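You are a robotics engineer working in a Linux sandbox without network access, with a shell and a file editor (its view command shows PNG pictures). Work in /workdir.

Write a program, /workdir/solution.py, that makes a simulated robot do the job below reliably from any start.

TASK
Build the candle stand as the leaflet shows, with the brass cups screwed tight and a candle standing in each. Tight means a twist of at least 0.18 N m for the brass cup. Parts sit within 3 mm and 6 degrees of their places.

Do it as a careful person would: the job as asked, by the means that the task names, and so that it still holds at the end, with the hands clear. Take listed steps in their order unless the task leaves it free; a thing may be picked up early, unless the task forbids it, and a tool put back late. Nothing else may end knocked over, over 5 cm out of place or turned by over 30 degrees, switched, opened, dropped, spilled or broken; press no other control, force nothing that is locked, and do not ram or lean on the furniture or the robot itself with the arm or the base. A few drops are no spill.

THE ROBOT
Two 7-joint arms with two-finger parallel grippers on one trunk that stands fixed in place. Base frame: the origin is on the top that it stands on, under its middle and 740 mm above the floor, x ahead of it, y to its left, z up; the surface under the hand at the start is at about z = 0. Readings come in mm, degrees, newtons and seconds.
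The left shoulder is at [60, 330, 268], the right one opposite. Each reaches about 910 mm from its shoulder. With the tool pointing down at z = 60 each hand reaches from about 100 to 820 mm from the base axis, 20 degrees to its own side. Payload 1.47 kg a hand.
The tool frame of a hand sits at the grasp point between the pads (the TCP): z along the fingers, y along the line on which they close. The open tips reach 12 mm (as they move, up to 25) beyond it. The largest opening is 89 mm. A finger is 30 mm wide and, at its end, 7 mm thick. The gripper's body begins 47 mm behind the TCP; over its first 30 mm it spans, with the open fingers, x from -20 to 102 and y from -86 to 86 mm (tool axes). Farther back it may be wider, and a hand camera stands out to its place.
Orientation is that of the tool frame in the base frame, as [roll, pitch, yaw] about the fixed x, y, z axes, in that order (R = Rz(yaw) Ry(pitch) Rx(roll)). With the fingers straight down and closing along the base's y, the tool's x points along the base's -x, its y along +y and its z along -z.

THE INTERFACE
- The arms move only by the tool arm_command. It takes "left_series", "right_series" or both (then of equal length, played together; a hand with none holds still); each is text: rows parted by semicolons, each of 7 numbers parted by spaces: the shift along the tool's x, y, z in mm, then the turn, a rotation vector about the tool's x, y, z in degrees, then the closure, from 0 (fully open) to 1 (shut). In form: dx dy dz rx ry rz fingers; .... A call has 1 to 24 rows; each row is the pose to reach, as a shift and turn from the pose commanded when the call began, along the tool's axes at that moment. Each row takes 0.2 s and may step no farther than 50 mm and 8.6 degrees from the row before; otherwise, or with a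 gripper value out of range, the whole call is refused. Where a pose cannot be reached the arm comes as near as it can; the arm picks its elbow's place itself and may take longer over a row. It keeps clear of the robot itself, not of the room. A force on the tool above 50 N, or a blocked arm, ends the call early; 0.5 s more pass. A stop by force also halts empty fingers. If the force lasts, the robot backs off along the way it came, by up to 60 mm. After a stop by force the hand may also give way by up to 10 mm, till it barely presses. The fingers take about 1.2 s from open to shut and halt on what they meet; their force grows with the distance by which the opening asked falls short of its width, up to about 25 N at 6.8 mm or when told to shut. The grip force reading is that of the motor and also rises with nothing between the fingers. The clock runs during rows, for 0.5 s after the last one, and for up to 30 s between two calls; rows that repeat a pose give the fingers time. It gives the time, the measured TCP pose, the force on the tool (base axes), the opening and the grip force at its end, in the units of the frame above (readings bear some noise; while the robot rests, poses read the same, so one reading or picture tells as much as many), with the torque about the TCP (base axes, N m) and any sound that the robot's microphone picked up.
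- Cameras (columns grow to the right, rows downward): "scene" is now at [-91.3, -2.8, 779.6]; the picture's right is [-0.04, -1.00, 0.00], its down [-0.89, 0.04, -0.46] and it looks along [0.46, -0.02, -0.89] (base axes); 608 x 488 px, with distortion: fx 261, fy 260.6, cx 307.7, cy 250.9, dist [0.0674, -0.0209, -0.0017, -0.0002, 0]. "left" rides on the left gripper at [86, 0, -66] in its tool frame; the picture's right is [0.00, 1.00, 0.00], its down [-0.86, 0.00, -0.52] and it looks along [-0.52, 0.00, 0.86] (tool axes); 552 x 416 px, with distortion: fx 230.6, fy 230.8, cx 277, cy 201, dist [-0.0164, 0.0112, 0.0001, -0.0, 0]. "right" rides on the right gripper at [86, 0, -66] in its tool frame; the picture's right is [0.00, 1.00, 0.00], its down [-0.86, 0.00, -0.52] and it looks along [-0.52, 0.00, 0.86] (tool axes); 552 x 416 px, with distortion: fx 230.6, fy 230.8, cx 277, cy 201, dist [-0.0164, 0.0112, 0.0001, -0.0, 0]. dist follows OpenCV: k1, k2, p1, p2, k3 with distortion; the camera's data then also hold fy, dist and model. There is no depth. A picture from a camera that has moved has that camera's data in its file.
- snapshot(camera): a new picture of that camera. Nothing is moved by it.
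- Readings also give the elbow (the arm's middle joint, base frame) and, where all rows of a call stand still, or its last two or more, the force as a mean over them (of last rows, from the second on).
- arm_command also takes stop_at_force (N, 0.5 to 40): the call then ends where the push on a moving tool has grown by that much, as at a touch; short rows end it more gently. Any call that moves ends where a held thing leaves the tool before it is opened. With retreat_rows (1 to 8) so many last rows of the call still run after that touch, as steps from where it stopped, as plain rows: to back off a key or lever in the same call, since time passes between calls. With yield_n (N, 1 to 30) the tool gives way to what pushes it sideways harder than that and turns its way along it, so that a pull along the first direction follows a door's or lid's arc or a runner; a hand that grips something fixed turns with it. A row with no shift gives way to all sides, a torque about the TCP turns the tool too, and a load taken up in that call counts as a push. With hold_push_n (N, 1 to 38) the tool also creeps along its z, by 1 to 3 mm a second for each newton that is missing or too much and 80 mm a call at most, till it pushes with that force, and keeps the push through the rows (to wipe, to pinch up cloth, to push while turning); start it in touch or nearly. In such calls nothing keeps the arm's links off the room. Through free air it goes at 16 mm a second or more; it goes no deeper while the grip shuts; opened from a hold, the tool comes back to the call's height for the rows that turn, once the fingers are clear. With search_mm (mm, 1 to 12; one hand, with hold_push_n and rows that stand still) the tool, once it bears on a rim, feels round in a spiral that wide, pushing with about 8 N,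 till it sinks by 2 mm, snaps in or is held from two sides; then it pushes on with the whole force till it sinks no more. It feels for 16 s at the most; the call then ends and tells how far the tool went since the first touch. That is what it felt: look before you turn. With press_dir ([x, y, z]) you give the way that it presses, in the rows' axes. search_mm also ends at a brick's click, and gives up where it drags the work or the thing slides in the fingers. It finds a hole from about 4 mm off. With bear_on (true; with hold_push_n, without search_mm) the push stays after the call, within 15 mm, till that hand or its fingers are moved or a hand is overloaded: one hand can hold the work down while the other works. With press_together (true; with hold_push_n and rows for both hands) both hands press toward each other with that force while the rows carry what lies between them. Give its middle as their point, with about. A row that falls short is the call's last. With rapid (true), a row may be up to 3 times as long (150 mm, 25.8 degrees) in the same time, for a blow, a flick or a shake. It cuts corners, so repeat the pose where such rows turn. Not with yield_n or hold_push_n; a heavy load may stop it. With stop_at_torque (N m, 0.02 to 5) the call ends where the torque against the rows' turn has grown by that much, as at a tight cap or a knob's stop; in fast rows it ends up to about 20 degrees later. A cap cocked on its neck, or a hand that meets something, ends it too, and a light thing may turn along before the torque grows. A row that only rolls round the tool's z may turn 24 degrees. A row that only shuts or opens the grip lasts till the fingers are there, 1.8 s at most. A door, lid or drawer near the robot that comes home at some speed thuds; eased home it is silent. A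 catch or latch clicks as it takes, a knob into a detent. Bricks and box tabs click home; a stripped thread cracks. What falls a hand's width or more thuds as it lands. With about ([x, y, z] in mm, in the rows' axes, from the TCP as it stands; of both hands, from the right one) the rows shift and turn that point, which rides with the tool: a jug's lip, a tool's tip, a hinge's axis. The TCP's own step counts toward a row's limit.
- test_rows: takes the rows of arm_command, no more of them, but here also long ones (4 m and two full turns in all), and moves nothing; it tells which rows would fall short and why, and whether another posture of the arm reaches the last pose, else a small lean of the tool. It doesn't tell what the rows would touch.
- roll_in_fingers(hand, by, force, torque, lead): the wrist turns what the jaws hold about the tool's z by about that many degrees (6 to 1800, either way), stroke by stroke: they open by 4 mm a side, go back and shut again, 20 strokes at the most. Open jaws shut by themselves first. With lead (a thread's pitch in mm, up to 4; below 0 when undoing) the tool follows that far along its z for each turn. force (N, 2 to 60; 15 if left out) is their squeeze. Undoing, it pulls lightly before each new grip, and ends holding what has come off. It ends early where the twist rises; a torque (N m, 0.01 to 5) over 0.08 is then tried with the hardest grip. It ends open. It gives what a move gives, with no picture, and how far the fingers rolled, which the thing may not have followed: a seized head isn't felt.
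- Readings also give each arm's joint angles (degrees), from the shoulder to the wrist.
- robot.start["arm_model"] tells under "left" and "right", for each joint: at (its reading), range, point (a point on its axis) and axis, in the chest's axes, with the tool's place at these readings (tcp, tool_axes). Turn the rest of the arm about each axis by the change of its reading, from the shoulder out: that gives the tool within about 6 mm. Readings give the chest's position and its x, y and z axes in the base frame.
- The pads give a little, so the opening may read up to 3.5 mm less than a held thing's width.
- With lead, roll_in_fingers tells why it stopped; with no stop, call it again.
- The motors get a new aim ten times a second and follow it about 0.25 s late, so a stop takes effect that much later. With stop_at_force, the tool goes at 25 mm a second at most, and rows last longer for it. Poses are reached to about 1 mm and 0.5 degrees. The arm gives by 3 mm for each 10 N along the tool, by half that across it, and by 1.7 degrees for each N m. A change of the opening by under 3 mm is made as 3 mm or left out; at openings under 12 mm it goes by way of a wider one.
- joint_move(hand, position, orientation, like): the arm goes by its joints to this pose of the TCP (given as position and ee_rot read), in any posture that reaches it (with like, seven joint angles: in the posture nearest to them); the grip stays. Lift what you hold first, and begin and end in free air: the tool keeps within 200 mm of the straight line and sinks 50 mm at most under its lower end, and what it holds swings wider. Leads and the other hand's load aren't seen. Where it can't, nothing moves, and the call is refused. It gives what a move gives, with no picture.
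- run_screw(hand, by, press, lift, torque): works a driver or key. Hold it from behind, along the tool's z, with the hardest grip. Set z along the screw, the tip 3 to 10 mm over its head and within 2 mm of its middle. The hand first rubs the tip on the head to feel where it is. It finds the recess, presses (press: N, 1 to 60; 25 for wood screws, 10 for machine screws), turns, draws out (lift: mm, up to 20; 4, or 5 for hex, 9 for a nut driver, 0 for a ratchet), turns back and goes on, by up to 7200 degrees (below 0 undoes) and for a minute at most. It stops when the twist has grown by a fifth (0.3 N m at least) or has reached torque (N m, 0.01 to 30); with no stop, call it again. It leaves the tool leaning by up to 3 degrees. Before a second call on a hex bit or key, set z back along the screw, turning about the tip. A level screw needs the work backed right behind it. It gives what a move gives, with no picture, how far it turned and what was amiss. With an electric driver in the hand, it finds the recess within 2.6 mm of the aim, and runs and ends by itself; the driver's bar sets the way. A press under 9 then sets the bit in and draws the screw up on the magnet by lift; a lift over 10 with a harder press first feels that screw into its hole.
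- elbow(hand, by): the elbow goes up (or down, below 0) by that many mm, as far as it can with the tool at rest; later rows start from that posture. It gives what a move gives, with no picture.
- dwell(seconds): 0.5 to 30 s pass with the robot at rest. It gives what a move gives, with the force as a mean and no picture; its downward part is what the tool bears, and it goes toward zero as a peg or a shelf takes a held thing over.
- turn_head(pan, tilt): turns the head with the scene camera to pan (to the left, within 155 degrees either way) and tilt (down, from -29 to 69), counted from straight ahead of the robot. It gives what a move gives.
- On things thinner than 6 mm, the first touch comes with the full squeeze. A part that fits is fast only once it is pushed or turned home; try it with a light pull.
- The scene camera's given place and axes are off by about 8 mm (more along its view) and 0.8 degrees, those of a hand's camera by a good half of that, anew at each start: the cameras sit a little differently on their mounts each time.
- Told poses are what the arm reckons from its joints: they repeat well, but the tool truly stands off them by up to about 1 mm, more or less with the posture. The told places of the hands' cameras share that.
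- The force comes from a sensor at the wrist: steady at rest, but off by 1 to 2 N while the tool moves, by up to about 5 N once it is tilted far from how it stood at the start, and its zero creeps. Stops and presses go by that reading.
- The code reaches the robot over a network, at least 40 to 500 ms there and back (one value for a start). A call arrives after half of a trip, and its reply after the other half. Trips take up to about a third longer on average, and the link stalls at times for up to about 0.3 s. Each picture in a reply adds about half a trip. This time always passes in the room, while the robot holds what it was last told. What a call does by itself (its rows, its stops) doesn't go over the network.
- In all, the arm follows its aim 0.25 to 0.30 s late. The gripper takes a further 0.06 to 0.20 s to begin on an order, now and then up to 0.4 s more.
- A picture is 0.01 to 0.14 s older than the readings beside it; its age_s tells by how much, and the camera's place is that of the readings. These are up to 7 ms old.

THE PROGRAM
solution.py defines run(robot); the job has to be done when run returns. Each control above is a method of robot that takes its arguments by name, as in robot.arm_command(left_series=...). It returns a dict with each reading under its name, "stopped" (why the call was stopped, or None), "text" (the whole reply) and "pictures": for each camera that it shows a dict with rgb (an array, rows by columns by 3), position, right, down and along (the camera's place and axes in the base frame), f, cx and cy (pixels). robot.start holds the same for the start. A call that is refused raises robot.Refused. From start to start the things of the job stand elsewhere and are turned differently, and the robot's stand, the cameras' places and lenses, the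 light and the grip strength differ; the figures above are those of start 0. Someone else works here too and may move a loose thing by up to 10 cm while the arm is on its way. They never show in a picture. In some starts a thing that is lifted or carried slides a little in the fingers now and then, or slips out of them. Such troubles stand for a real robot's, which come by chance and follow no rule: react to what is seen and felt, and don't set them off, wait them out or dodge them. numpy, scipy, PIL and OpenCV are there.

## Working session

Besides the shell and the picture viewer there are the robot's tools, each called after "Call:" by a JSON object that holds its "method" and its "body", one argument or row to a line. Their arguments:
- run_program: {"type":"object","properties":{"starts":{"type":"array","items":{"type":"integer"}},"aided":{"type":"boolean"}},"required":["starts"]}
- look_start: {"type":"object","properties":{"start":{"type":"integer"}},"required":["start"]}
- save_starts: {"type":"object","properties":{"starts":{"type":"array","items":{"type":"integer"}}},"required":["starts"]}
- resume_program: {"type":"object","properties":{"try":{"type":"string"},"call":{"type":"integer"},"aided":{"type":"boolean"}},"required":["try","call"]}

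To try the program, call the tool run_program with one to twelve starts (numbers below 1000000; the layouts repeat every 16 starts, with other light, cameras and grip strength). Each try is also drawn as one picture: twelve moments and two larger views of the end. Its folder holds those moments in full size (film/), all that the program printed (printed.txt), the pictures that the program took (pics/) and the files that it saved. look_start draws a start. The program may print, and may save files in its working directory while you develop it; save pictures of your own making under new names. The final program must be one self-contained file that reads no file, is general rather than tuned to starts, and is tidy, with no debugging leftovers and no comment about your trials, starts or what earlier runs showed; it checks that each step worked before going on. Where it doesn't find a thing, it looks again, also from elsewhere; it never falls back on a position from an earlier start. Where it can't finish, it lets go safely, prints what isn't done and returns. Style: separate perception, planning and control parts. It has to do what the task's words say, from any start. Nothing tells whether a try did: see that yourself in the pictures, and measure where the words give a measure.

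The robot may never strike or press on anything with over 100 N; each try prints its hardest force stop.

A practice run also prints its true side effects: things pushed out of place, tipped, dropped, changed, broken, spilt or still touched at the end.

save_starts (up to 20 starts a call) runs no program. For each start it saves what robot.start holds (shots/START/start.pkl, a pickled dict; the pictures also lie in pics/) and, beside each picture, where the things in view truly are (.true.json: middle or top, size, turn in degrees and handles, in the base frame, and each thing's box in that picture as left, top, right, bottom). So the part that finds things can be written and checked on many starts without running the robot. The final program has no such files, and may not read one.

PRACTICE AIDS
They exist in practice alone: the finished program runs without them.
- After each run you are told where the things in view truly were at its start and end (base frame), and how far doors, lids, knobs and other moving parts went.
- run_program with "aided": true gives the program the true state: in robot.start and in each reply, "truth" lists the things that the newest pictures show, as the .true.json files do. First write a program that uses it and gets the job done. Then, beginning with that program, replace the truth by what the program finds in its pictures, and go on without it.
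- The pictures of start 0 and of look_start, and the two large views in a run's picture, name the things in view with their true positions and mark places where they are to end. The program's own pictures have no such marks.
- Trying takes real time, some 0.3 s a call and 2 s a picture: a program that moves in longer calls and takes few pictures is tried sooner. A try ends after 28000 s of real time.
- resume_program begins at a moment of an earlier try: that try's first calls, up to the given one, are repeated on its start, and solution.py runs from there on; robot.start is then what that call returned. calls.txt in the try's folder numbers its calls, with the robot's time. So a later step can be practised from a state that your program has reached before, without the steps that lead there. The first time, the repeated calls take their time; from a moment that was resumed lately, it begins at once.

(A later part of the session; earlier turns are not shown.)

Call:
{"method": "run_program", "body": {
  "starts": [308,309,310,311,324,325,326,327,345,362,371,382]
}}

```text
start 308: the program ran to its end; ended at 822 s after 444 calls; force stops 0; side effects: none; picture: runs/035_start308/film.png
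truly, at the start (base frame, mm): candle stand base middle [302.0, -124.0, 83.0], turned -90.0 degrees; pine knob middle [473.0, 27.0, 26.0], turned -50.0 degrees; white ball middle [433.0, -261.0, 27.0], turned -116.0 degrees; pine knob middle [483.0, 142.0, 26.0], turned 79.0 degrees; grey disc middle [120.0, -132.0, 10.0], turned 68.0 degrees; white ball middle [440.0, -396.0, 27.0], turned 11.0 degrees; grey disc middle [241.0, 252.0, 19.0], turned -176.0 degrees; pine knob middle [196.0, -92.0, 20.0], turned -117.0 degrees; white ball middle [305.0, -519.0, 27.0], turned -44.0 degrees; red candle middle [507.0, -354.0, 68.0], turned -90.0 degrees; red candle middle [507.0, -414.0, 68.0], turned -90.0 degrees; red candle middle [507.0, -474.0, 68.0], turned -90.0 degrees; brass cup middle [499.0, -108.0, 27.0], turned -100.0 degrees; brass cup middle [439.0, -45.0, 27.0], turned 81.0 degrees; brass cup middle [549.0, -246.0, 27.0], turned -98.0 degrees; candle stand work board middle [387.0, -124.0, 15.0], turned -90.0 degrees
truly, at the end (base frame, mm): candle stand base middle [303.0, -126.0, 83.0], turned -90.0 degrees; pine knob middle [303.0, -26.0, 54.0], turned -54.0 degrees; white ball middle [304.0, -225.0, 89.0], turned -102.0 degrees; pine knob middle [304.0, -225.0, 54.0], turned 47.0 degrees; grey disc middle [302.0, -126.0, 81.0], turned 42.0 degrees; white ball middle [304.0, -126.0, 109.0], turned -152.0 degrees; grey disc middle [303.0, -125.0, 137.0], turned 154.0 degrees; pine knob middle [303.0, -126.0, 54.0], turned -21.0 degrees; white ball middle [303.0, -25.0, 89.0], turned 46.0 degrees; red candle middle [303.0, -225.0, 178.0], turned -30.0 degrees; red candle middle [303.0, -125.0, 218.0], turned -30.0 degrees; red candle middle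 [302.0, -26.0, 178.0], turned 0.0 degrees; brass cup middle [302.0, -26.0, 125.0], turned -117.0 degrees; brass cup middle [304.0, -226.0, 125.0], turned 100.0 degrees; brass cup middle [303.0, -126.0, 165.0], turned 123.0 degrees
The cup on the outer rod was tightened with 0.31 N m.
The cup on the outer rod was tightened with 0.29 N m.
The cup on the middle rod was tightened with 0.26 N m.
The candle stand is built.

start 309: the program ran to its end; ended at 791 s after 480 calls; force stops 0; side effects: none; picture: runs/035_start309/film.png
truly, at the start (base frame, mm): candle stand base middle [238.0, -5.0, 83.0], turned 112.0 degrees; pine knob middle [463.0, 176.0, 26.0], turned 7.0 degrees; white ball middle [458.0, -23.0, 27.0], turned 157.0 degrees; pine knob middle [419.0, 277.0, 26.0], turned -102.0 degrees; grey disc middle [249.0, -292.0, 19.0], turned 61.0 degrees; white ball middle [552.0, -458.0, 27.0], turned 72.0 degrees; grey disc middle [144.0, 210.0, 10.0], turned -8.0 degrees; pine knob middle [199.0, 319.0, 21.0], turned 65.0 degrees; white ball middle [263.0, -417.0, 27.0], turned 162.0 degrees; red candle middle [507.0, -254.0, 68.0], turned -90.0 degrees; red candle middle [507.0, -314.0, 68.0], turned -90.0 degrees; red candle middle [507.0, -374.0, 68.0], turned -90.0 degrees; brass cup middle [526.0, -170.0, 27.0], turned -134.0 degrees; brass cup middle [482.0, 50.0, 27.0], turned -139.0 degrees; brass cup middle [530.0, -18.0, 27.0], turned -159.0 degrees; candle stand work board middle [387.0, -24.0, 15.0], turned -90.0 degrees
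truly, at the end (base frame, mm): candle stand base middle [245.0, -7.0, 83.0], turned 94.0 degrees; pine knob middle [252.0, -107.0, 54.0], turned -47.0 degrees; white ball middle [251.0, -107.0, 89.0], turned 131.0 degrees; pine knob middle [237.0, 92.0, 54.0], turned -130.0 degrees; grey disc middle [245.0, -8.0, 81.0], turned 105.0 degrees; white ball middle [237.0, 93.0, 89.0], turned 135.0 degrees; grey disc middle [244.0, -8.0, 137.0], turned 22.0 degrees; pine knob middle [244.0, -7.0, 54.0], turned -35.0 degrees; white ball middle [245.0, -7.0, 109.0], turned -107.0 degrees; red candle middle [237.0, 92.0, 178.0], turned -71.0 degrees; red candle middle [245.0, -7.0, 218.0], turned -26.0 degrees; red candle middle [252.0, -107.0, 178.0], turned 4.0 degrees; brass cup middle [238.0, 93.0, 125.0], turned -145.0 degrees; brass cup middle [252.0, -107.0, 125.0], turned 163.0 degrees; brass cup middle [245.0, -7.0, 165.0], turned 113.0 degrees
The cup on the outer rod was tightened with 0.32 N m.
The cup on the outer rod was tightened with 0.31 N m.
The cup on the middle rod was tightened with 0.29 N m.
The candle stand is built.

start 310: the program ran to its end; ended at 730 s after 454 calls; force stops 0; side effects: none; picture: runs/035_start310/film.png
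truly, at the start (base frame, mm): candle stand base middle [194.0, 23.0, 81.0], turned 66.0 degrees; pine knob middle [472.0, 65.0, 26.0], turned 88.0 degrees; white ball middle [536.0, -90.0, 27.0], turned 100.0 degrees; pine knob middle [420.0, 270.0, 26.0], turned 24.0 degrees; grey disc middle [273.0, -359.0, 19.0], turned 105.0 degrees; white ball middle [476.0, -448.0, 27.0], turned -41.0 degrees; grey disc middle [300.0, 329.0, 19.0], turned 35.0 degrees; pine knob middle [223.0, 268.0, 26.0], turned 28.0 degrees; white ball middle [142.0, -199.0, 18.0], turned -170.0 degrees; red candle middle [514.0, -249.0, 68.0], turned -90.0 degrees; red candle middle [514.0, -309.0, 68.0], turned -90.0 degrees; red candle middle [515.0, -369.0, 68.0], turned -90.0 degrees; brass cup middle [416.0, 140.0, 27.0], turned -118.0 degrees; brass cup middle [393.0, -219.0, 27.0], turned 133.0 degrees; brass cup middle [525.0, -152.0, 27.0], turned 162.0 degrees; candle stand work board middle [392.0, -20.0, 15.0], turned -90.0 degrees
truly, at the end (base frame, mm): candle stand base middle [228.0, 23.0, 83.0], turned 91.0 degrees; pine knob middle [229.0, -78.0, 54.0], turned 35.0 degrees; white ball middle [227.0, 123.0, 89.0], turned -168.0 degrees; pine knob middle [227.0, 123.0, 54.0], turned -16.0 degrees; grey disc middle [228.0, 22.0, 137.0], turned 168.0 degrees; white ball middle [230.0, -76.0, 89.0], turned 4.0 degrees; grey disc middle [228.0, 23.0, 81.0], turned -23.0 degrees; pine knob middle [228.0, 23.0, 54.0], turned -37.0 degrees; white ball middle [228.0, 23.0, 109.0], turned 163.0 degrees; red candle middle [230.0, -77.0, 178.0], turned -74.0 degrees; red candle middle [228.0, 23.0, 218.0], turned -29.0 degrees; red candle middle [227.0, 123.0, 178.0], turned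 31.0 degrees; brass cup middle [230.0, -77.0, 125.0], turned -178.0 degrees; brass cup middle [227.0, 123.0, 125.0], turned 177.0 degrees; brass cup middle [228.0, 23.0, 165.0], turned 69.0 degrees
The cup on the outer rod was tightened with 0.35 N m.
The cup on the outer rod was tightened with 0.33 N m.
The cup on the middle rod was tightened with 0.31 N m.
The candle stand is built.

start 311: the program ran to its end; ended at 691 s after 443 calls; force stops 0; side effects: none; picture: runs/035_start311/film.png
truly, at the start (base frame, mm): candle stand base middle [252.0, 76.0, 83.0], turned -90.0 degrees; pine knob middle [425.0, 155.0, 26.0], turned 6.0 degrees; white ball middle [447.0, -93.0, 27.0], turned 28.0 degrees; pine knob middle [374.0, 396.0, 26.0], turned 167.0 degrees; grey disc middle [103.0, 22.0, 10.0], turned 58.0 degrees; white ball middle [402.0, -207.0, 27.0], turned -21.0 degrees; grey disc middle [250.0, 337.0, 19.0], turned 149.0 degrees; pine knob middle [113.0, 180.0, 17.0], turned 66.0 degrees; white ball middle [62.0, -146.0, 18.0], turned 110.0 degrees; red candle middle [457.0, -154.0, 68.0], turned -90.0 degrees; red candle middle [457.0, -214.0, 68.0], turned -90.0 degrees; red candle middle [457.0, -274.0, 68.0], turned -90.0 degrees; brass cup middle [371.0, 251.0, 27.0], turned -158.0 degrees; brass cup middle [365.0, -36.0, 27.0], turned 163.0 degrees; brass cup middle [447.0, 94.0, 27.0], turned 42.0 degrees; candle stand leaflet middle [624.0, 95.0, 133.0], turned -90.0 degrees
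truly, at the end (base frame, mm): candle stand base middle [252.0, 75.0, 83.0], turned -90.0 degrees; pine knob middle [252.0, -25.0, 54.0], turned -10.0 degrees; white ball middle [252.0, -25.0, 89.0], turned -3.0 degrees; pine knob middle [253.0, 175.0, 54.0], turned 101.0 degrees; grey disc middle [252.0, 74.0, 137.0], turned 101.0 degrees; white ball middle [253.0, 175.0, 89.0], turned 116.0 degrees; grey disc middle [252.0, 75.0, 81.0], turned 101.0 degrees; pine knob middle [252.0, 75.0, 54.0], turned 87.0 degrees; white ball middle [253.0, 75.0, 109.0], turned 7.0 degrees; red candle middle [252.0, -25.0, 178.0], turned -75.0 degrees; red candle middle [253.0, 175.0, 178.0], turned -61.0 degrees; red candle middle [252.0, 75.0, 218.0], turned -42.0 degrees; brass cup middle [252.0, 75.0, 165.0], turned -178.0 degrees; brass cup middle [252.0, -25.0, 125.0], turned 162.0 degrees; brass cup middle [253.0, 175.0, 125.0], turned 41.0 degrees
The cup on the outer rod was tightened with 0.31 N m.
The cup on the outer rod was tightened with 0.33 N m.
The cup on the middle rod was tightened with 0.32 N m.
The candle stand is built.

start 324: the program ran to its end; ended at 708 s after 457 calls; force stops 0; side effects: none; picture: runs/035_start324/film.png
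truly, at the start (base frame, mm): candle stand base middle [302.0, -124.0, 83.0], turned -90.0 degrees; pine knob middle [473.0, 27.0, 26.0], turned -50.0 degrees; white ball middle [433.0, -261.0, 27.0], turned -116.0 degrees; pine knob middle [483.0, 142.0, 26.0], turned 79.0 degrees; grey disc middle [120.0, -132.0, 10.0], turned 68.0 degrees; white ball middle [440.0, -396.0, 27.0], turned 11.0 degrees; grey disc middle [241.0, 252.0, 19.0], turned -176.0 degrees; pine knob middle [196.0, -92.0, 20.0], turned -117.0 degrees; white ball middle [305.0, -519.0, 27.0], turned -44.0 degrees; red candle middle [507.0, -354.0, 68.0], turned -90.0 degrees; red candle middle [507.0, -414.0, 68.0], turned -90.0 degrees; red candle middle [507.0, -474.0, 68.0], turned -90.0 degrees; brass cup middle [499.0, -108.0, 27.0], turned -100.0 degrees; brass cup middle [439.0, -45.0, 27.0], turned 81.0 degrees; brass cup middle [549.0, -246.0, 27.0], turned -98.0 degrees; candle stand work board middle [387.0, -124.0, 15.0], turned -90.0 degrees
truly, at the end (base frame, mm): candle stand base middle [303.0, -122.0, 83.0], turned -90.0 degrees; pine knob middle [302.0, -22.0, 54.0], turned -57.0 degrees; white ball middle [303.0, -223.0, 89.0], turned -101.0 degrees; pine knob middle [303.0, -223.0, 54.0], turned 44.0 degrees; grey disc middle [302.0, -122.0, 81.0], turned 45.0 degrees; white ball middle [302.0, -122.0, 109.0], turned 40.0 degrees; grey disc middle [303.0, -122.0, 137.0], turned 156.0 degrees; pine knob middle [303.0, -122.0, 54.0], turned -17.0 degrees; white ball middle [302.0, -22.0, 89.0], turned 46.0 degrees; red candle middle [303.0, -222.0, 178.0], turned -30.0 degrees; red candle middle [302.0, -122.0, 218.0], turned -30.0 degrees; red candle middle [302.0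, -23.0, 178.0], turned 0.0 degrees; brass cup middle [302.0, -22.0, 125.0], turned -115.0 degrees; brass cup middle [303.0, -222.0, 125.0], turned 51.0 degrees; brass cup middle [303.0, -122.0, 165.0], turned 79.0 degrees
The cup on the outer rod was tightened with 0.31 N m.
The cup on the outer rod was tightened with 0.32 N m.
The cup on the middle rod was tightened with 0.27 N m.
The candle stand is built.

start 325: the program ran to its end; ended at 838 s after 487 calls; force stops 0; side effects: none; picture: runs/035_start325/film.png
truly, at the start (base frame, mm): candle stand base middle [238.0, -5.0, 83.0], turned 112.0 degrees; pine knob middle [463.0, 176.0, 26.0], turned 7.0 degrees; white ball middle [458.0, -23.0, 27.0], turned 157.0 degrees; pine knob middle [419.0, 277.0, 26.0], turned -102.0 degrees; grey disc middle [249.0, -292.0, 19.0], turned 61.0 degrees; white ball middle [552.0, -458.0, 27.0], turned 72.0 degrees; grey disc middle [144.0, 210.0, 10.0], turned -8.0 degrees; pine knob middle [199.0, 319.0, 21.0], turned 65.0 degrees; white ball middle [263.0, -417.0, 27.0], turned 162.0 degrees; red candle middle [507.0, -254.0, 68.0], turned -90.0 degrees; red candle middle [507.0, -314.0, 68.0], turned -90.0 degrees; red candle middle [507.0, -374.0, 68.0], turned -90.0 degrees; brass cup middle [526.0, -170.0, 27.0], turned -134.0 degrees; brass cup middle [482.0, 50.0, 27.0], turned -139.0 degrees; brass cup middle [530.0, -18.0, 27.0], turned -159.0 degrees; candle stand work board middle [387.0, -24.0, 15.0], turned -90.0 degrees
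truly, at the end (base frame, mm): candle stand base middle [240.0, -6.0, 83.0], turned 95.0 degrees; pine knob middle [248.0, -105.0, 54.0], turned -46.0 degrees; white ball middle [248.0, -105.0, 89.0], turned 132.0 degrees; pine knob middle [232.0, 93.0, 54.0], turned -140.0 degrees; grey disc middle [239.0, -6.0, 81.0], turned 109.0 degrees; white ball middle [232.0, 94.0, 89.0], turned 150.0 degrees; grey disc middle [240.0, -6.0, 137.0], turned 25.0 degrees; pine knob middle [239.0, -6.0, 54.0], turned -17.0 degrees; white ball middle [239.0, -6.0, 109.0], turned -118.0 degrees; red candle middle [248.0, -106.0, 178.0], turned -85.0 degrees; red candle middle [240.0, -6.0, 218.0], turned -25.0 degrees; red candle middle [232.0, 94.0, 178.0], turned 20.0 degrees; brass cup middle [232.0, 94.0, 125.0], turned -96.0 degrees; brass cup middle [248.0, -106.0, 125.0], turned -132.0 degrees; brass cup middle [240.0, -6.0, 165.0], turned 113.0 degrees
The cup on the outer rod was tightened with 0.34 N m.
The cup on the outer rod was tightened with 0.31 N m.
The cup on the middle rod was tightened with 0.35 N m.
The candle stand is built.

start 326: the program ran to its end; ended at 723 s after 450 calls; force stops 0; side effects: none; picture: runs/035_start326/film.png
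truly, at the start (base frame, mm): candle stand base middle [194.0, 23.0, 81.0], turned 66.0 degrees; pine knob middle [472.0, 65.0, 26.0], turned 88.0 degrees; white ball middle [536.0, -90.0, 27.0], turned 100.0 degrees; pine knob middle [420.0, 270.0, 26.0], turned 24.0 degrees; grey disc middle [273.0, -359.0, 19.0], turned 105.0 degrees; white ball middle [476.0, -448.0, 27.0], turned -41.0 degrees; grey disc middle [300.0, 329.0, 19.0], turned 35.0 degrees; pine knob middle [223.0, 268.0, 26.0], turned 28.0 degrees; white ball middle [142.0, -199.0, 18.0], turned -170.0 degrees; red candle middle [514.0, -249.0, 68.0], turned -90.0 degrees; red candle middle [514.0, -309.0, 68.0], turned -90.0 degrees; red candle middle [515.0, -369.0, 68.0], turned -90.0 degrees; brass cup middle [416.0, 140.0, 27.0], turned -118.0 degrees; brass cup middle [393.0, -219.0, 27.0], turned 133.0 degrees; brass cup middle [525.0, -152.0, 27.0], turned 162.0 degrees; candle stand work board middle [392.0, -20.0, 15.0], turned -90.0 degrees
truly, at the end (base frame, mm): candle stand base middle [226.0, 26.0, 83.0], turned 89.0 degrees; pine knob middle [225.0, -74.0, 54.0], turned 53.0 degrees; white ball middle [227.0, 126.0, 89.0], turned -169.0 degrees; pine knob middle [227.0, 126.0, 54.0], turned -12.0 degrees; grey disc middle [226.0, 26.0, 137.0], turned 166.0 degrees; white ball middle [224.0, -74.0, 89.0], turned -6.0 degrees; grey disc middle [226.0, 26.0, 81.0], turned -23.0 degrees; pine knob middle [226.0, 26.0, 54.0], turned -23.0 degrees; white ball middle [226.0, 26.0, 109.0], turned 159.0 degrees; red candle middle [224.0, -74.0, 178.0], turned -76.0 degrees; red candle middle [226.0, 26.0, 218.0], turned -31.0 degrees; red candle middle [227.0, 126.0, 178.0],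 turned 36.0 degrees; brass cup middle [228.0, 126.0, 125.0], turned -120.0 degrees; brass cup middle [224.0, -74.0, 125.0], turned 160.0 degrees; brass cup middle [226.0, 26.0, 165.0], turned 68.0 degrees
The cup on the outer rod was tightened with 0.33 N m.
The cup on the outer rod was tightened with 0.32 N m.
The cup on the middle rod was tightened with 0.33 N m.
The candle stand is built.

start 327: the program ran to its end; ended at 748 s after 449 calls; force stops 0; side effects: none; picture: runs/035_start327/film.png
truly, at the start (base frame, mm): candle stand base middle [252.0, 76.0, 83.0], turned -90.0 degrees; pine knob middle [425.0, 155.0, 26.0], turned 6.0 degrees; white ball middle [447.0, -93.0, 27.0], turned 28.0 degrees; pine knob middle [374.0, 396.0, 26.0], turned 167.0 degrees; grey disc middle [103.0, 22.0, 10.0], turned 58.0 degrees; white ball middle [402.0, -207.0, 27.0], turned -21.0 degrees; grey disc middle [250.0, 337.0, 19.0], turned 149.0 degrees; pine knob middle [113.0, 180.0, 17.0], turned 66.0 degrees; white ball middle [62.0, -146.0, 18.0], turned 110.0 degrees; red candle middle [457.0, -154.0, 68.0], turned -90.0 degrees; red candle middle [457.0, -214.0, 68.0], turned -90.0 degrees; red candle middle [457.0, -274.0, 68.0], turned -90.0 degrees; brass cup middle [371.0, 251.0, 27.0], turned -158.0 degrees; brass cup middle [365.0, -36.0, 27.0], turned 163.0 degrees; brass cup middle [447.0, 94.0, 27.0], turned 42.0 degrees; candle stand leaflet middle [624.0, 95.0, 133.0], turned -90.0 degrees
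truly, at the end (base frame, mm): candle stand base middle [253.0, 76.0, 83.0], turned -90.0 degrees; pine knob middle [253.0, -24.0, 54.0], turned -9.0 degrees; white ball middle [253.0, -24.0, 89.0], turned -3.0 degrees; pine knob middle [253.0, 176.0, 54.0], turned 99.0 degrees; grey disc middle [252.0, 76.0, 137.0], turned 72.0 degrees; white ball middle [253.0, 176.0, 89.0], turned 114.0 degrees; grey disc middle [253.0, 76.0, 81.0], turned 98.0 degrees; pine knob middle [253.0, 76.0, 54.0], turned 74.0 degrees; white ball middle [252.0, 76.0, 109.0], turned 49.0 degrees; red candle middle [253.0, -24.0, 178.0], turned -75.0 degrees; red candle middle [253.0, 176.0, 178.0], turned -60.0 degrees; red candle middle [253.0, 76.0, 218.0], turned -45.0 degrees; brass cup middle [253.0, 76.0, 165.0], turned 143.0 degrees; brass cup middle [253.0, 176.0, 125.0], turned 143.0 degrees; brass cup middle [253.0, -24.0, 125.0], turned 27.0 degrees
The cup on the outer rod was tightened with 0.31 N m.
The cup on the outer rod was tightened with 0.32 N m.
The cup on the middle rod was tightened with 0.26 N m.
The candle stand is built.

start 345: the program ran to its end; ended at 974 s after 534 calls; force stops 0; side effects: none; picture: runs/035_start345/film.png
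truly, at the start (base frame, mm): candle stand base middle [167.0, -23.0, 83.0], turned 110.0 degrees; pine knob middle [324.0, -20.0, 26.0], turned -158.0 degrees; white ball middle [337.0, -229.0, 27.0], turned 60.0 degrees; pine knob middle [306.0, 312.0, 26.0], turned -172.0 degrees; grey disc middle [232.0, -450.0, 19.0], turned 84.0 degrees; white ball middle [600.0, -303.0, 19.0], turned -90.0 degrees; grey disc middle [195.0, 290.0, 19.0], turned -36.0 degrees; pine knob middle [43.0, 233.0, 17.0], turned -5.0 degrees; white ball middle [165.0, -419.0, 27.0], turned -73.0 degrees; red candle middle [454.0, -275.0, 68.0], turned -90.0 degrees; red candle middle [454.0, -335.0, 68.0], turned -90.0 degrees; red candle middle [453.0, -395.0, 68.0], turned -90.0 degrees; brass cup middle [484.0, -53.0, 27.0], turned -10.0 degrees; brass cup middle [440.0, 40.0, 27.0], turned -173.0 degrees; brass cup middle [442.0, -173.0, 27.0], turned -113.0 degrees; candle stand work board middle [335.0, -44.0, 15.0], turned -90.0 degrees
truly, at the end (base frame, mm): candle stand base middle [180.0, -24.0, 83.0], turned 91.0 degrees; pine knob middle [181.0, -124.0, 54.0], turned 174.0 degrees; white ball middle [182.0, -124.0, 89.0], turned 45.0 degrees; pine knob middle [180.0, 76.0, 54.0], turned 122.0 degrees; grey disc middle [180.0, -25.0, 81.0], turned 170.0 degrees; white ball middle [181.0, -24.0, 109.0], turned 78.0 degrees; grey disc middle [181.0, -24.0, 137.0], turned -95.0 degrees; pine knob middle [181.0, -24.0, 54.0], turned 22.0 degrees; white ball middle [179.0, 75.0, 89.0], turned 45.0 degrees; red candle middle [182.0, -124.0, 178.0], turned -74.0 degrees; red candle middle [180.0, -24.0, 218.0], turned -30.0 degrees; red candle middle [179.0, 76.0, 178.0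], turned 31.0 degrees; brass cup middle [180.0, -24.0, 165.0], turned 48.0 degrees; brass cup middle [182.0, -124.0, 125.0], turned 130.0 degrees; brass cup middle [179.0, 76.0, 125.0], turned -82.0 degrees
The cup on the outer rod was tightened with 0.24 N m.
The cup on the outer rod was tightened with 0.28 N m.
The cup on the middle rod was tightened with 0.30 N m.
The candle stand is built.

start 362: the program ran to its end; ended at 767 s after 509 calls; force stops 0; side effects: none; picture: runs/035_start362/film.png
truly, at the start (base frame, mm): candle stand base middle [194.0, 25.0, 82.0], turned 138.0 degrees; pine knob middle [429.0, 17.0, 26.0], turned 177.0 degrees; white ball middle [404.0, -93.0, 27.0], turned 139.0 degrees; pine knob middle [497.0, 221.0, 26.0], turned -103.0 degrees; grey disc middle [300.0, -378.0, 19.0], turned 95.0 degrees; white ball middle [427.0, -322.0, 27.0], turned 72.0 degrees; grey disc middle [93.0, 211.0, 10.0], turned 89.0 degrees; pine knob middle [264.0, 347.0, 26.0], turned 108.0 degrees; white ball middle [152.0, -178.0, 18.0], turned -14.0 degrees; red candle middle [507.0, -254.0, 68.0], turned -90.0 degrees; red candle middle [507.0, -314.0, 68.0], turned -90.0 degrees; red candle middle [507.0, -374.0, 68.0], turned -90.0 degrees; brass cup middle [489.0, 17.0, 27.0], turned 107.0 degrees; brass cup middle [509.0, 149.0, 27.0], turned 61.0 degrees; brass cup middle [519.0, -97.0, 27.0], turned -156.0 degrees; candle stand work board middle [387.0, -24.0, 15.0], turned -90.0 degrees
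truly, at the end (base frame, mm): candle stand base middle [230.0, 24.0, 83.0], turned 94.0 degrees; pine knob middle [238.0, -76.0, 54.0], turned 145.0 degrees; white ball middle [238.0, -76.0, 89.0], turned 108.0 degrees; pine knob middle [223.0, 124.0, 54.0], turned -117.0 degrees; grey disc middle [231.0, 24.0, 81.0], turned 169.0 degrees; white ball middle [223.0, 124.0, 89.0], turned -164.0 degrees; grey disc middle [231.0, 24.0, 137.0], turned 108.0 degrees; pine knob middle [231.0, 24.0, 54.0], turned 51.0 degrees; white ball middle [231.0, 24.0, 109.0], turned -43.0 degrees; red candle middle [237.0, -76.0, 178.0], turned -86.0 degrees; red candle middle [230.0, 23.0, 218.0], turned -26.0 degrees; red candle middle [224.0, 124.0, 178.0], turned 19.0 degrees; brass cup middle [237.0, -76.0, 125.0], turned 48.0 degrees; brass cup middle [230.0, 24.0, 165.0], turned 31.0 degrees; brass cup middle [223.0, 124.0, 125.0], turned -168.0 degrees
The cup on the outer rod was tightened with 0.30 N m.
The cup on the outer rod was tightened with 0.24 N m.
The cup on the middle rod was tightened with 0.26 N m.
The candle stand is built.

start 371: the program ran to its end; ended at 734 s after 462 calls; force stops 0; side effects: none; picture: runs/035_start371/film.png
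truly, at the start (base frame, mm): candle stand base middle [305.0, -105.0, 83.0], turned -7.0 degrees; pine knob middle [349.0, 187.0, 26.0], turned -61.0 degrees; white ball middle [473.0, -203.0, 27.0], turned 13.0 degrees; pine knob middle [375.0, 292.0, 26.0], turned 51.0 degrees; grey disc middle [205.0, -354.0, 17.0], turned 61.0 degrees; white ball middle [419.0, -403.0, 27.0], turned 9.0 degrees; grey disc middle [204.0, 47.0, 16.0], turned -61.0 degrees; pine knob middle [100.0, 43.0, 17.0], turned 153.0 degrees; white ball middle [303.0, -370.0, 27.0], turned -163.0 degrees; red candle middle [507.0, -254.0, 68.0], turned -90.0 degrees; red candle middle [507.0, -314.0, 68.0], turned -90.0 degrees; red candle middle [507.0, -374.0, 68.0], turned -90.0 degrees; brass cup middle [487.0, 115.0, 27.0], turned -167.0 degrees; brass cup middle [377.0, -212.0, 27.0], turned -111.0 degrees; brass cup middle [507.0, -84.0, 27.0], turned -128.0 degrees; candle stand work board middle [387.0, -24.0, 15.0], turned -90.0 degrees
truly, at the end (base frame, mm): candle stand base middle [306.0, -105.0, 83.0], turned -8.0 degrees; pine knob middle [405.0, -119.0, 54.0], turned -80.0 degrees; white ball middle [306.0, -105.0, 109.0], turned -24.0 degrees; pine knob middle [207.0, -92.0, 54.0], turned -18.0 degrees; grey disc middle [306.0, -105.0, 137.0], turned 108.0 degrees; white ball middle [405.0, -120.0, 89.0], turned 62.0 degrees; grey disc middle [306.0, -106.0, 81.0], turned -25.0 degrees; pine knob middle [306.0, -106.0, 54.0], turned 144.0 degrees; white ball middle [207.0, -92.0, 89.0], turned -92.0 degrees; red candle middle [207.0, -91.0, 178.0], turned -83.0 degrees; red candle middle [306.0, -105.0, 218.0], turned -53.0 degrees; red candle middle [405.0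, -119.0, 178.0], turned -23.0 degrees; brass cup middle [405.0, -119.0, 125.0], turned -167.0 degrees; brass cup middle [306.0, -105.0, 165.0], turned -122.0 degrees; brass cup middle [207.0, -92.0, 125.0], turned -167.0 degrees
The cup on the outer rod was tightened with 0.31 N m.
The cup on the outer rod was tightened with 0.33 N m.
The cup on the middle rod was tightened with 0.32 N m.
The candle stand is built.

start 382: the program ran to its end; ended at 691 s after 461 calls; force stops 0; side effects: none; picture: runs/035_start382/film.png
truly, at the start (base frame, mm): candle stand base middle [178.0, -32.0, 79.0], turned -90.0 degrees; pine knob middle [535.0, 120.0, 26.0], turned -40.0 degrees; white ball middle [354.0, -127.0, 27.0], turned 18.0 degrees; pine knob middle [400.0, 307.0, 26.0], turned 129.0 degrees; grey disc middle [307.0, -19.0, 19.0], turned -124.0 degrees; white ball middle [435.0, -348.0, 27.0], turned -90.0 degrees; grey disc middle [327.0, 170.0, 19.0], turned 47.0 degrees; pine knob middle [88.0, 119.0, 17.0], turned -4.0 degrees; white ball middle [334.0, 69.0, 27.0], turned 52.0 degrees; red candle middle [509.0, -259.0, 68.0], turned -90.0 degrees; red candle middle [508.0, -319.0, 68.0], turned -90.0 degrees; red candle middle [508.0, -379.0, 68.0], turned -90.0 degrees; brass cup middle [494.0, -4.0, 27.0], turned 179.0 degrees; brass cup middle [537.0, -70.0, 27.0], turned 119.0 degrees; brass cup middle [397.0, -48.0, 27.0], turned 97.0 degrees; candle stand work board middle [391.0, -28.0, 15.0], turned -90.0 degrees
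truly, at the end (base frame, mm): candle stand base middle [232.0, -32.0, 83.0], turned -91.0 degrees; pine knob middle [234.0, 68.0, 54.0], turned 63.0 degrees; white ball middle [234.0, 68.0, 89.0], turned 47.0 degrees; pine knob middle [230.0, -132.0, 54.0], turned 55.0 degrees; grey disc middle [232.0, -32.0, 137.0], turned -65.0 degrees; white ball middle [232.0, -32.0, 109.0], turned 133.0 degrees; grey disc middle [232.0, -31.0, 81.0], turned 47.0 degrees; pine knob middle [233.0, -32.0, 54.0], turned -3.0 degrees; white ball middle [230.0, -131.0, 89.0], turned 21.0 degrees; red candle middle [230.0, -132.0, 178.0], turned -91.0 degrees; red candle middle [232.0, -31.0, 218.0], turned -32.0 degrees; red candle middle [234.0, 68.0, 178.0], turned 28.0 degrees; brass cup middle [230.0, -132.0, 125.0], turned 134.0 degrees; brass cup middle [232.0, -32.0, 165.0], turned -7.0 degrees; brass cup middle [234.0, 68.0, 125.0], turned 67.0 degrees
The cup on the outer rod was tightened with 0.30 N m.
The cup on the outer rod was tightened with 0.33 N m.
The cup on the middle rod was tightened with 0.32 N m.
The candle stand is built.
```

```bash
cd /workdir && cmp solution.py dev/final_034.py && cmp solution.py runs/035_start382/solution.py && echo same
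python3 dev/trace.py 035_start308,303,-126,-90 035_start309,245,-7,94 035_start310,228,23,91 035_start311,252,75,-90 035_start324,303,-122,-90 035_start325,240,-6,95 035_start326,226,26,89 035_start327,253,76,-90 035_start345,180,-24,91 035_start362,230,24,94 035_start371,306,-105,-8 035_start382,232,-32,-91
cat dev/mont2.py
```

```text
same
035_start308 17l(401,229)x1 20r(471,-70)x1 23rR1x1 26r(471,-330)x1 28r(401,-230)x3 40l(483,141)x2 52lR2x4 71l(473,24)x2 82lR0x4 100l(195,-93)x2 111lR1x4 127r(434,-262)x2 137rR2x4 153r(306,-520)x2 163rR0x4 181r(121,-130)x2 191rR1x4 206r(440,-398)x2 216rR1x4 231l(244,250)x2 241lR1x4 256l(439,-47)x2 266lR2x4 322r(500,-109)x2 331rR0x4 377r(550,-247)x2 386rR1x4 428r(508,-354)x2 438rR2x4 451r(509,-475)x2 461rR0x4 474r(508,-414)x2 484rR1x4

035_start309 17r(400,-230)x1 20l(470,71)x1 23l(330,110)x1 25l(470,330)x1 28l(400,230)x3 39rR1x2 56l(465,177)x2 68lR0x4 85l(420,277)x2 95lR2x4 113l(203,319)x3 135l(367,17)x3 150lR1x4 164l(459,-24)x2 174lR0x4 191r(552,-459)x2 201rR2x4 216r(252,-292)x2 225rR1x4 242r(265,-418)x2 251rR1x4 266l(145,206)x2 276lR1x4 290l(483,49)x2 299lR0x4 344r(526,-170)x5 366rR2x4 409r(530,-19)x2 418rR1x4 463r(507,-374)x2 473rR0x4 486r(507,-254)x2 496rR2x4 509r(507,-313)x2 518rR1x4

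035_start310 16r(400,-228)x1 19l(471,71)x1 22l(331,110)x1 24l(471,330)x1 27l(400,230)x3 38lR1x2 54l(471,64)x2 65lR0x4 83l(421,270)x2 93lR2x4 110l(225,268)x2 120lR1x4 139r(476,-447)x2 149rR0x4 167l(535,-89)x2 177lR2x4 192l(301,329)x2 203lR1x4 222r(143,-192)x2 231rR1x4 245r(275,-357)x2 255rR1x4 275l(417,139)x2 285lR0x4 329r(393,-218)x2 338rR2x4 381r(525,-150)x2 390rR1x4 435r(513,-247)x2 445rR0x4 458r(515,-367)x2 468rR2x4 481r(515,-307)x2 491rR1x4

035_start311 16r(400,-231)x1 19l(470,70)x1 22l(330,110)x1 24l(470,329)x1 27l(399,229)x3 38l(424,154)x2 49lR2x4 68l(374,396)x2 79lR0x4 98l(112,178)x2 108lR1x4 125r(446,-91)x2 135rR2x4 152l(397,-208)x2 162lR0x4 180l(251,337)x2 190lR1x4 206r(67,-139)x2 216rR1x5 237r(107,21)x2 247rR1x4 262r(365,-37)x2 272rR2x4 316r(447,94)x2 325rR0x4 364l(370,250)x2 373lR1x4 422r(457,-154)x2 431rR2x4 445r(456,-214)x2 454rR0x4 469r(457,-275)x2 478rR1x4

035_start324 16l(400,230)x1 19r(471,-71)x1 22rR1x1 24r(470,-329)x1 27r(400,-231)x3 38l(482,142)x2 49lR2x4 68l(472,26)x2 79lR0x4 95l(192,-93)x2 106lR1x4 122r(433,-260)x2 132rR2x4 148r(305,-520)x2 158rR0x4 175r(119,-129)x2 185rR1x4 202r(440,-395)x5 226rR1x4 243lR1x2 255l(243,251)x2 265lR1x4 280l(438,-45)x2 289lR2x4 333r(499,-107)x2 343rR0x4 384r(549,-245)x2 393rR1x4 438r(507,-352)x2 447rR2x4 461r(507,-472)x2 470rR0x4 484r(507,-411)x2 493rR1x4

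035_start325 17l(400,230)x1 21r(471,-71)x1 23r(330,-110)x1 25r(471,-330)x1 28r(400,-230)x3 40rR1x2 57l(464,177)x2 68lR0x4 86l(420,278)x2 96lR2x4 115l(204,320)x3 137l(367,20)x3 152lR1x4 166l(458,-24)x2 176lR0x4 193r(552,-457)x2 203rR2x4 218r(252,-291)x2 228rR1x4 243r(266,-416)x2 252rR1x4 270l(145,211)x2 279lR1x4 296l(484,50)x2 306lR0x4 355r(525,-168)x2 365rR2x4 421r(529,-17)x2 430rR1x4 472r(507,-252)x2 481rR0x4 495r(507,-373)x2 504rR2x4 518r(507,-314)x2 527rR1x4

035_start326 16r(400,-230)x1 19l(470,69)x1 22l(330,109)x1 24l(471,329)x1 27l(400,230)x3 38lR1x2 54l(470,63)x2 65lR0x4 83l(420,269)x2 93lR2x4 113l(225,266)x2 124lR1x4 140r(477,-447)x2 150rR0x4 167l(535,-89)x2 177lR2x4 201l(300,328)x2 211lR1x4 226r(143,-192)x2 236rR1x4 250r(275,-359)x2 260rR1x4 273r(394,-217)x2 283rR0x4 326r(417,140)x2 335rR2x4 378r(526,-150)x2 388rR1x4 432r(514,-247)x2 441rR0x4 455r(515,-369)x2 464rR2x4 478r(515,-307)x2 487rR1x4

035_start327 16r(400,-229)x1 19l(471,69)x1 22l(331,110)x1 24l(471,329)x1 27l(400,231)x3 38l(427,155)x2 49lR2x4 68l(376,397)x2 79lR0x4 97l(115,177)x2 107lR1x4 124r(449,-91)x2 134rR2x4 155l(399,-207)x2 165lR0x4 180l(253,337)x2 190lR1x4 209r(68,-138)x2 218rR1x4 232r(102,21)x2 242rR1x4 262r(448,96)x2 271rR2x4 312r(366,-36)x2 322rR0x4 374l(372,250)x2 383lR1x4 430r(458,-154)x2 439rR2x4 453r(457,-212)x2 462rR0x4 477r(458,-273)x2 486rR1x4

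035_start345 17r(400,-229)x1 21l(472,72)x1 23l(331,109)x1 26l(470,329)x1 28l(400,230)x3 40rR1x2 57l(326,-21)x2 69lR0x4 86l(308,312)x2 96lR2x4 115l(44,231)x2 126lR1x4 142l(340,-230)x2 152lR0x4 172r(170,-422)x2 183rR2x4 198r(236,-451)x2 208rR1x4 226r(599,-308)x3 243r(344,7)x1 249l(471,70)x1 251l(331,111)x1 253l(471,331)x1 255l(400,230)x3 263r(470,-71)x1 265r(330,-111)x1 267r(471,-331)x1 269r(401,-230)x3 279r(547,-320)x4 305l(318,17)x2 315lR1x4 330l(196,290)x2 340lR1x4 356l(440,39)x2 365lR0x4 410r(443,-173)x2 420rR2x4 463l(485,-54)x2 472lR1x4 519r(455,-275)x2 528rR0x4 543r(454,-395)x2 552rR2x4 567r(454,-334)x2 576rR1x4

035_start362 16r(400,-230)x1 19l(471,71)x1 22l(330,110)x1 24l(470,329)x1 27l(400,230)x3 38lR1x2 55l(430,17)x2 66lR0x4 83l(497,220)x2 93lR2x4 111l(268,347)x2 121lR1x4 137l(405,-92)x2 147lR0x4 164r(428,-322)x2 174rR2x4 189r(301,-378)x2 199rR1x4 215r(154,-173)x2 225rR1x6 248l(95,209)x2 257lR1x4 276l(489,16)x2 285lR0x3 303l(368,-45)x2 312lR0x4 371r(521,-96)x2 381rR2x4 435l(509,148)x2 445lR1x4 492r(508,-254)x2 501rR0x4 515r(508,-374)x2 524rR2x4 539r(509,-313)x2 548rR1x4

035_start371 16l(401,230)x1 19r(471,-69)x1 22rR1x1 24r(471,-329)x1 27r(400,-231)x3 38r(351,187)x2 50rR2x4 72l(376,292)x2 83lR0x4 101r(103,46)x2 111rR1x4 127r(420,-401)x2 137rR2x4 154r(304,-369)x2 164rR0x4 180r(198,47)x2 190rR1x4 204r(474,-202)x2 214rR1x4 228r(203,-362)x2 239rR1x7 277l(488,114)x2 286lR2x4 334l(508,-84)x2 343lR0x4 386r(378,-211)x2 396rR1x4 444r(507,-373)x2 453rR2x4 467r(508,-254)x2 476rR0x4 490r(507,-312)x2 499rR1x4

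035_start382 16r(400,-230)x1 19l(470,70)x1 22l(330,110)x1 24l(470,331)x1 26l(400,230)x3 38r(165,-31)x1 50rR1x1 56l(400,307)x2 68lR2x4 87l(534,121)x2 98lR0x4 114l(89,118)x2 124lR1x4 140l(334,69)x2 150lR2x4 167r(355,-126)x2 177rR0x4 193r(327,170)x2 203rR1x4 217r(435,-349)x2 227rR1x4 241r(309,-19)x2 251rR1x4 266l(495,-2)x2 275lR2x4 317l(397,-48)x3 330l(326,-109)x2 339lR0x4 387r(537,-70)x2 396rR1x4 443r(509,-258)x2 452rR2x4 466r(509,-380)x2 475rR0x4 489r(510,-318)x2 498rR1x4

import sys,glob,cv2,numpy as np
ims=[]
for spec in sys.argv[2:]:
    run,a,b=spec.split(',')
    for f in sorted(glob.glob(f'runs/{run}/pics/*.png'),key=lambda f:int(f.split('/')[-1].split('_')[0])):
        n=int(f.split('/')[-1].split('_')[0])
        if int(a)<=n<=int(b):
            im=cv2.imread(f)[90:400,110:445]; im=cv2.convertScaleAbs(cv2.resize(im,(250,230),interpolation=cv2.INTER_AREA),alpha=1.4)
            cv2.putText(im,'%s:%d'%(run[-2:],n),(3,14),0,0.5,(0,255,255)); ims.append(im)
while len(ims)%6: ims.append(np.zeros_like(ims[0]))
cv2.imwrite(sys.argv[1],np.vstack([np.hstack(ims[k:k+6]) for k in range(0,len(ims),6)]))
```

View /workdir/runs/035_start345/film.png

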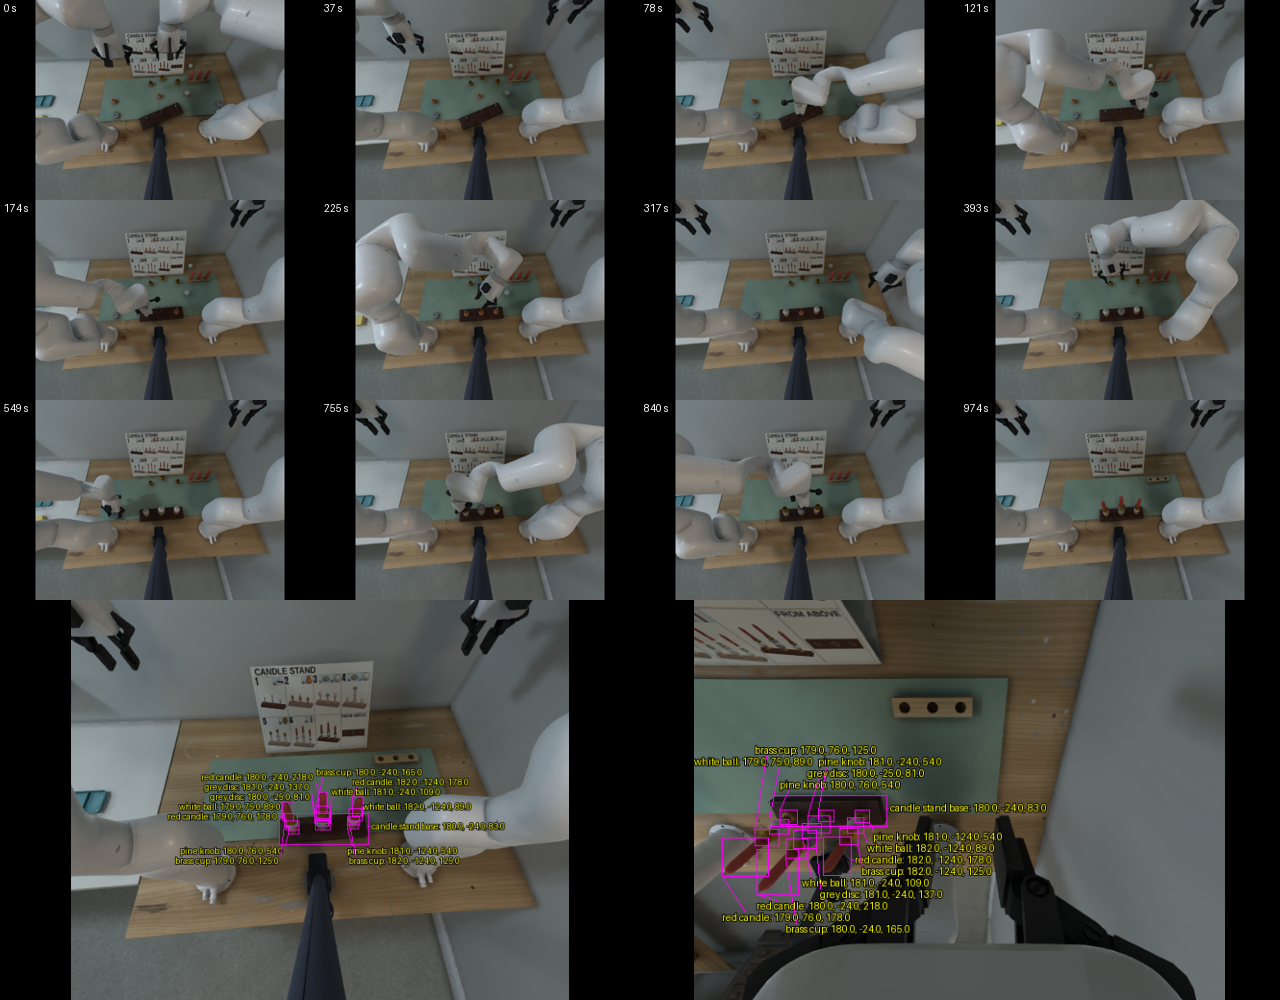

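```bash
cd /workdir && python3 dev/mont2.py dev/v1.png 035_start345,226,248 035_start345,279,322 && python3 dev/mont2.py dev/v2.png 035_start362,276,322 035_start382,317,345 && python3 dev/mont2.py dev/v3.png 035_start309,344,365 035_start324,202,225 035_start371,228,276 && ls -la dev/v?.png
python3 - <<'E'
import re
for r,a,b in (('035_start345',200,300),('035_start362',250,300),('035_start382',290,320)):
    L=open(f'/workdir/runs/{r}/calls.txt').read().splitlines()
    print(r,' | '.join(l for l in L[a:b]))
E
```

```text
-rw-r--r-- 1 agent agent 1203483 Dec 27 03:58 dev/v1.png
-rw-r--r-- 1 agent agent 1648241 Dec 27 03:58 dev/v2.png
-rw-r--r-- 1 agent agent 1680160 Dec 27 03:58 dev/v3.png
-rw-r--r-- 1 agent agent 1129506 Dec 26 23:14 dev/v4.png
-rw-r--r-- 1 agent agent 2195287 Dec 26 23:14 dev/v5.png
-rw-r--r-- 1 agent agent 4199048 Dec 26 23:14 dev/v6.png
-rw-r--r-- 1 agent agent 1336086 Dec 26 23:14 dev/v7.png
035_start345 201 379.1 s joint_move | 202 379.4 s test_rows | 203 385.1 s arm_command | 204 386.5 s arm_command | 205 388.4 s arm_command | 206 389.6 s arm_command | 207 390.9 s arm_command | 208 391.2 s snapshot | 209 393.4 s arm_command | 210 395.0 s arm_command | 211 397.3 s joint_move | 212 399.9 s joint_move | 213 400.3 s snapshot | 214 402.4 s joint_move | 215 402.8 s snapshot | 216 404.8 s joint_move | 217 405.1 s snapshot | 218 408.7 s joint_move | 219 409.1 s snapshot | 220 411.4 s joint_move | 221 411.8 s snapshot | 222 417.3 s joint_move | 223 417.6 s snapshot | 224 420.0 s joint_move | 225 422.7 s joint_move | 226 423.0 s snapshot | 227 425.0 s joint_move | 228 425.4 s snapshot | 229 427.4 s joint_move | 230 427.7 s snapshot | 231 431.4 s joint_move | 232 431.7 s snapshot | 233 434.1 s joint_move | 234 434.4 s snapshot | 235 440.0 s joint_move | 236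 440.3 s snapshot | 237 442.9 s joint_move | 238 453.3 s arm_command | 239 454.8 s joint_move | 240 455.2 s test_rows | 241 455.5 s snapshot | 242 459.1 s arm_command | 243 462.0 s joint_move | 244 462.3 s test_rows | 245 462.7 s snapshot | 246 465.1 s arm_command | 247 465.4 s snapshot | 248 469.0 s arm_command | 249 471.2 s arm_command | 250 472.8 s arm_command | 251 474.9 s arm_command | 252 475.2 s snapshot | 253 478.9 s joint_move | 254 479.2 s test_rows | 255 484.9 s arm_command | 256 486.1 s arm_command | 257 490.7 s arm_command | 258 492.2 s arm_command | 259 493.8 s arm_command | 260 495.7 s arm_command | 261 499.8 s joint_move | 262 501.4 s arm_command | 263 503.6 s joint_move | 264 503.9 s test_rows | 265 504.2 s snapshot | 266 506.6 s arm_command | 267 506.9 s snapshot | 268 510.5 s arm_command | 269 512.6 s arm_command | 270 514.3 s arm_command | 271 516.1 s arm_command | 272 518.3 s joint_move | 273 518.6 s test_rows | 274 519.0 s snapshot | 275 520.4 s arm_command | 276 520.7 s snapshot | 277 523.0 s arm_command | 278 525.8 s arm_command | 279 526.1 s snapshot | 280 528.2 s arm_command | 281 530.2 s arm_command | 282 533.5 s arm_command | 283 534.9 s arm_command | 284 536.6 s arm_command | 285 536.9 s snapshot | 286 539.8 s arm_command | 287 542.1 s joint_move | 288 542.4 s test_rows | 289 542.8 s snapshot | 290 545.0 s arm_command | 291 545.3 s snapshot | 292 548.9 s arm_command | 293 551.0 s arm_command | 294 552.7 s arm_command | 295 554.5 s arm_command | 296 556.8 s joint_move | 297 557.2 s test_rows | 298 557.5 s snapshot | 299 559.1 s arm_command | 300 559.4 s snapshot
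035_start362 251 380.7 s snapshot | 252 382.9 s arm_command | 253 382.9 s snapshot | 254 385.1 s joint_move | 255 385.2 s test_rows | 256 391.4 s arm_command | 257 392.2 s arm_command | 258 396.7 s arm_command | 259 397.9 s arm_command | 260 399.3 s arm_command | 261 401.0 s arm_command | 262 404.4 s arm_command | 263 405.4 s joint_move | 264 405.5 s test_rows | 265 405.6 s snapshot | 266 407.5 s arm_command | 267 407.6 s snapshot | 268 410.6 s arm_command | 269 412.0 s arm_command | 270 413.5 s arm_command | 271 415.1 s arm_command | 272 417.1 s joint_move | 273 417.2 s test_rows | 274 417.3 s snapshot | 275 420.1 s arm_command | 276 420.2 s snapshot | 277 421.9 s arm_command | 278 424.1 s arm_command | 279 427.1 s arm_command | 280 430.6 s arm_command | 281 430.6 s snapshot | 282 431.6 s arm_command | 283 433.5 s arm_command | 284 434.6 s arm_command | 285 437.8 s arm_command | 286 439.0 s arm_command | 287 442.1 s arm_command | 288 443.3 s arm_command | 289 446.3 s arm_command | 290 447.5 s arm_command | 291 451.0 s arm_command | 292 452.0 s arm_command | 293 455.0 s arm_command | 294 456.5 s arm_command | 295 459.9 s arm_command | 296 460.9 s arm_command | 297 464.0 s arm_command | 298 465.5 s arm_command | 299 467.6 s arm_command | 300 468.8 s arm_command
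035_start382 291 438.9 s snapshot | 292 440.8 s arm_command | 293 440.8 s snapshot | 294 443.8 s arm_command | 295 445.4 s arm_command | 296 446.9 s arm_command | 297 448.5 s arm_command | 298 450.9 s joint_move | 299 450.9 s test_rows | 300 451.0 s snapshot | 301 453.0 s arm_command | 302 453.0 s snapshot | 303 455.6 s arm_command | 304 458.4 s arm_command | 305 458.4 s snapshot | 306 460.3 s arm_command | 307 462.1 s arm_command | 308 463.1 s arm_command | 309 466.1 s arm_command | 310 467.4 s arm_command | 311 470.4 s arm_command | 312 471.6 s arm_command | 313 474.6 s arm_command | 314 475.8 s arm_command | 315 479.7 s arm_command | 316 480.9 s arm_command | 317 484.0 s arm_command | 318 485.4 s arm_command | 319 488.8 s arm_command | 320 490.4 s arm_command
```

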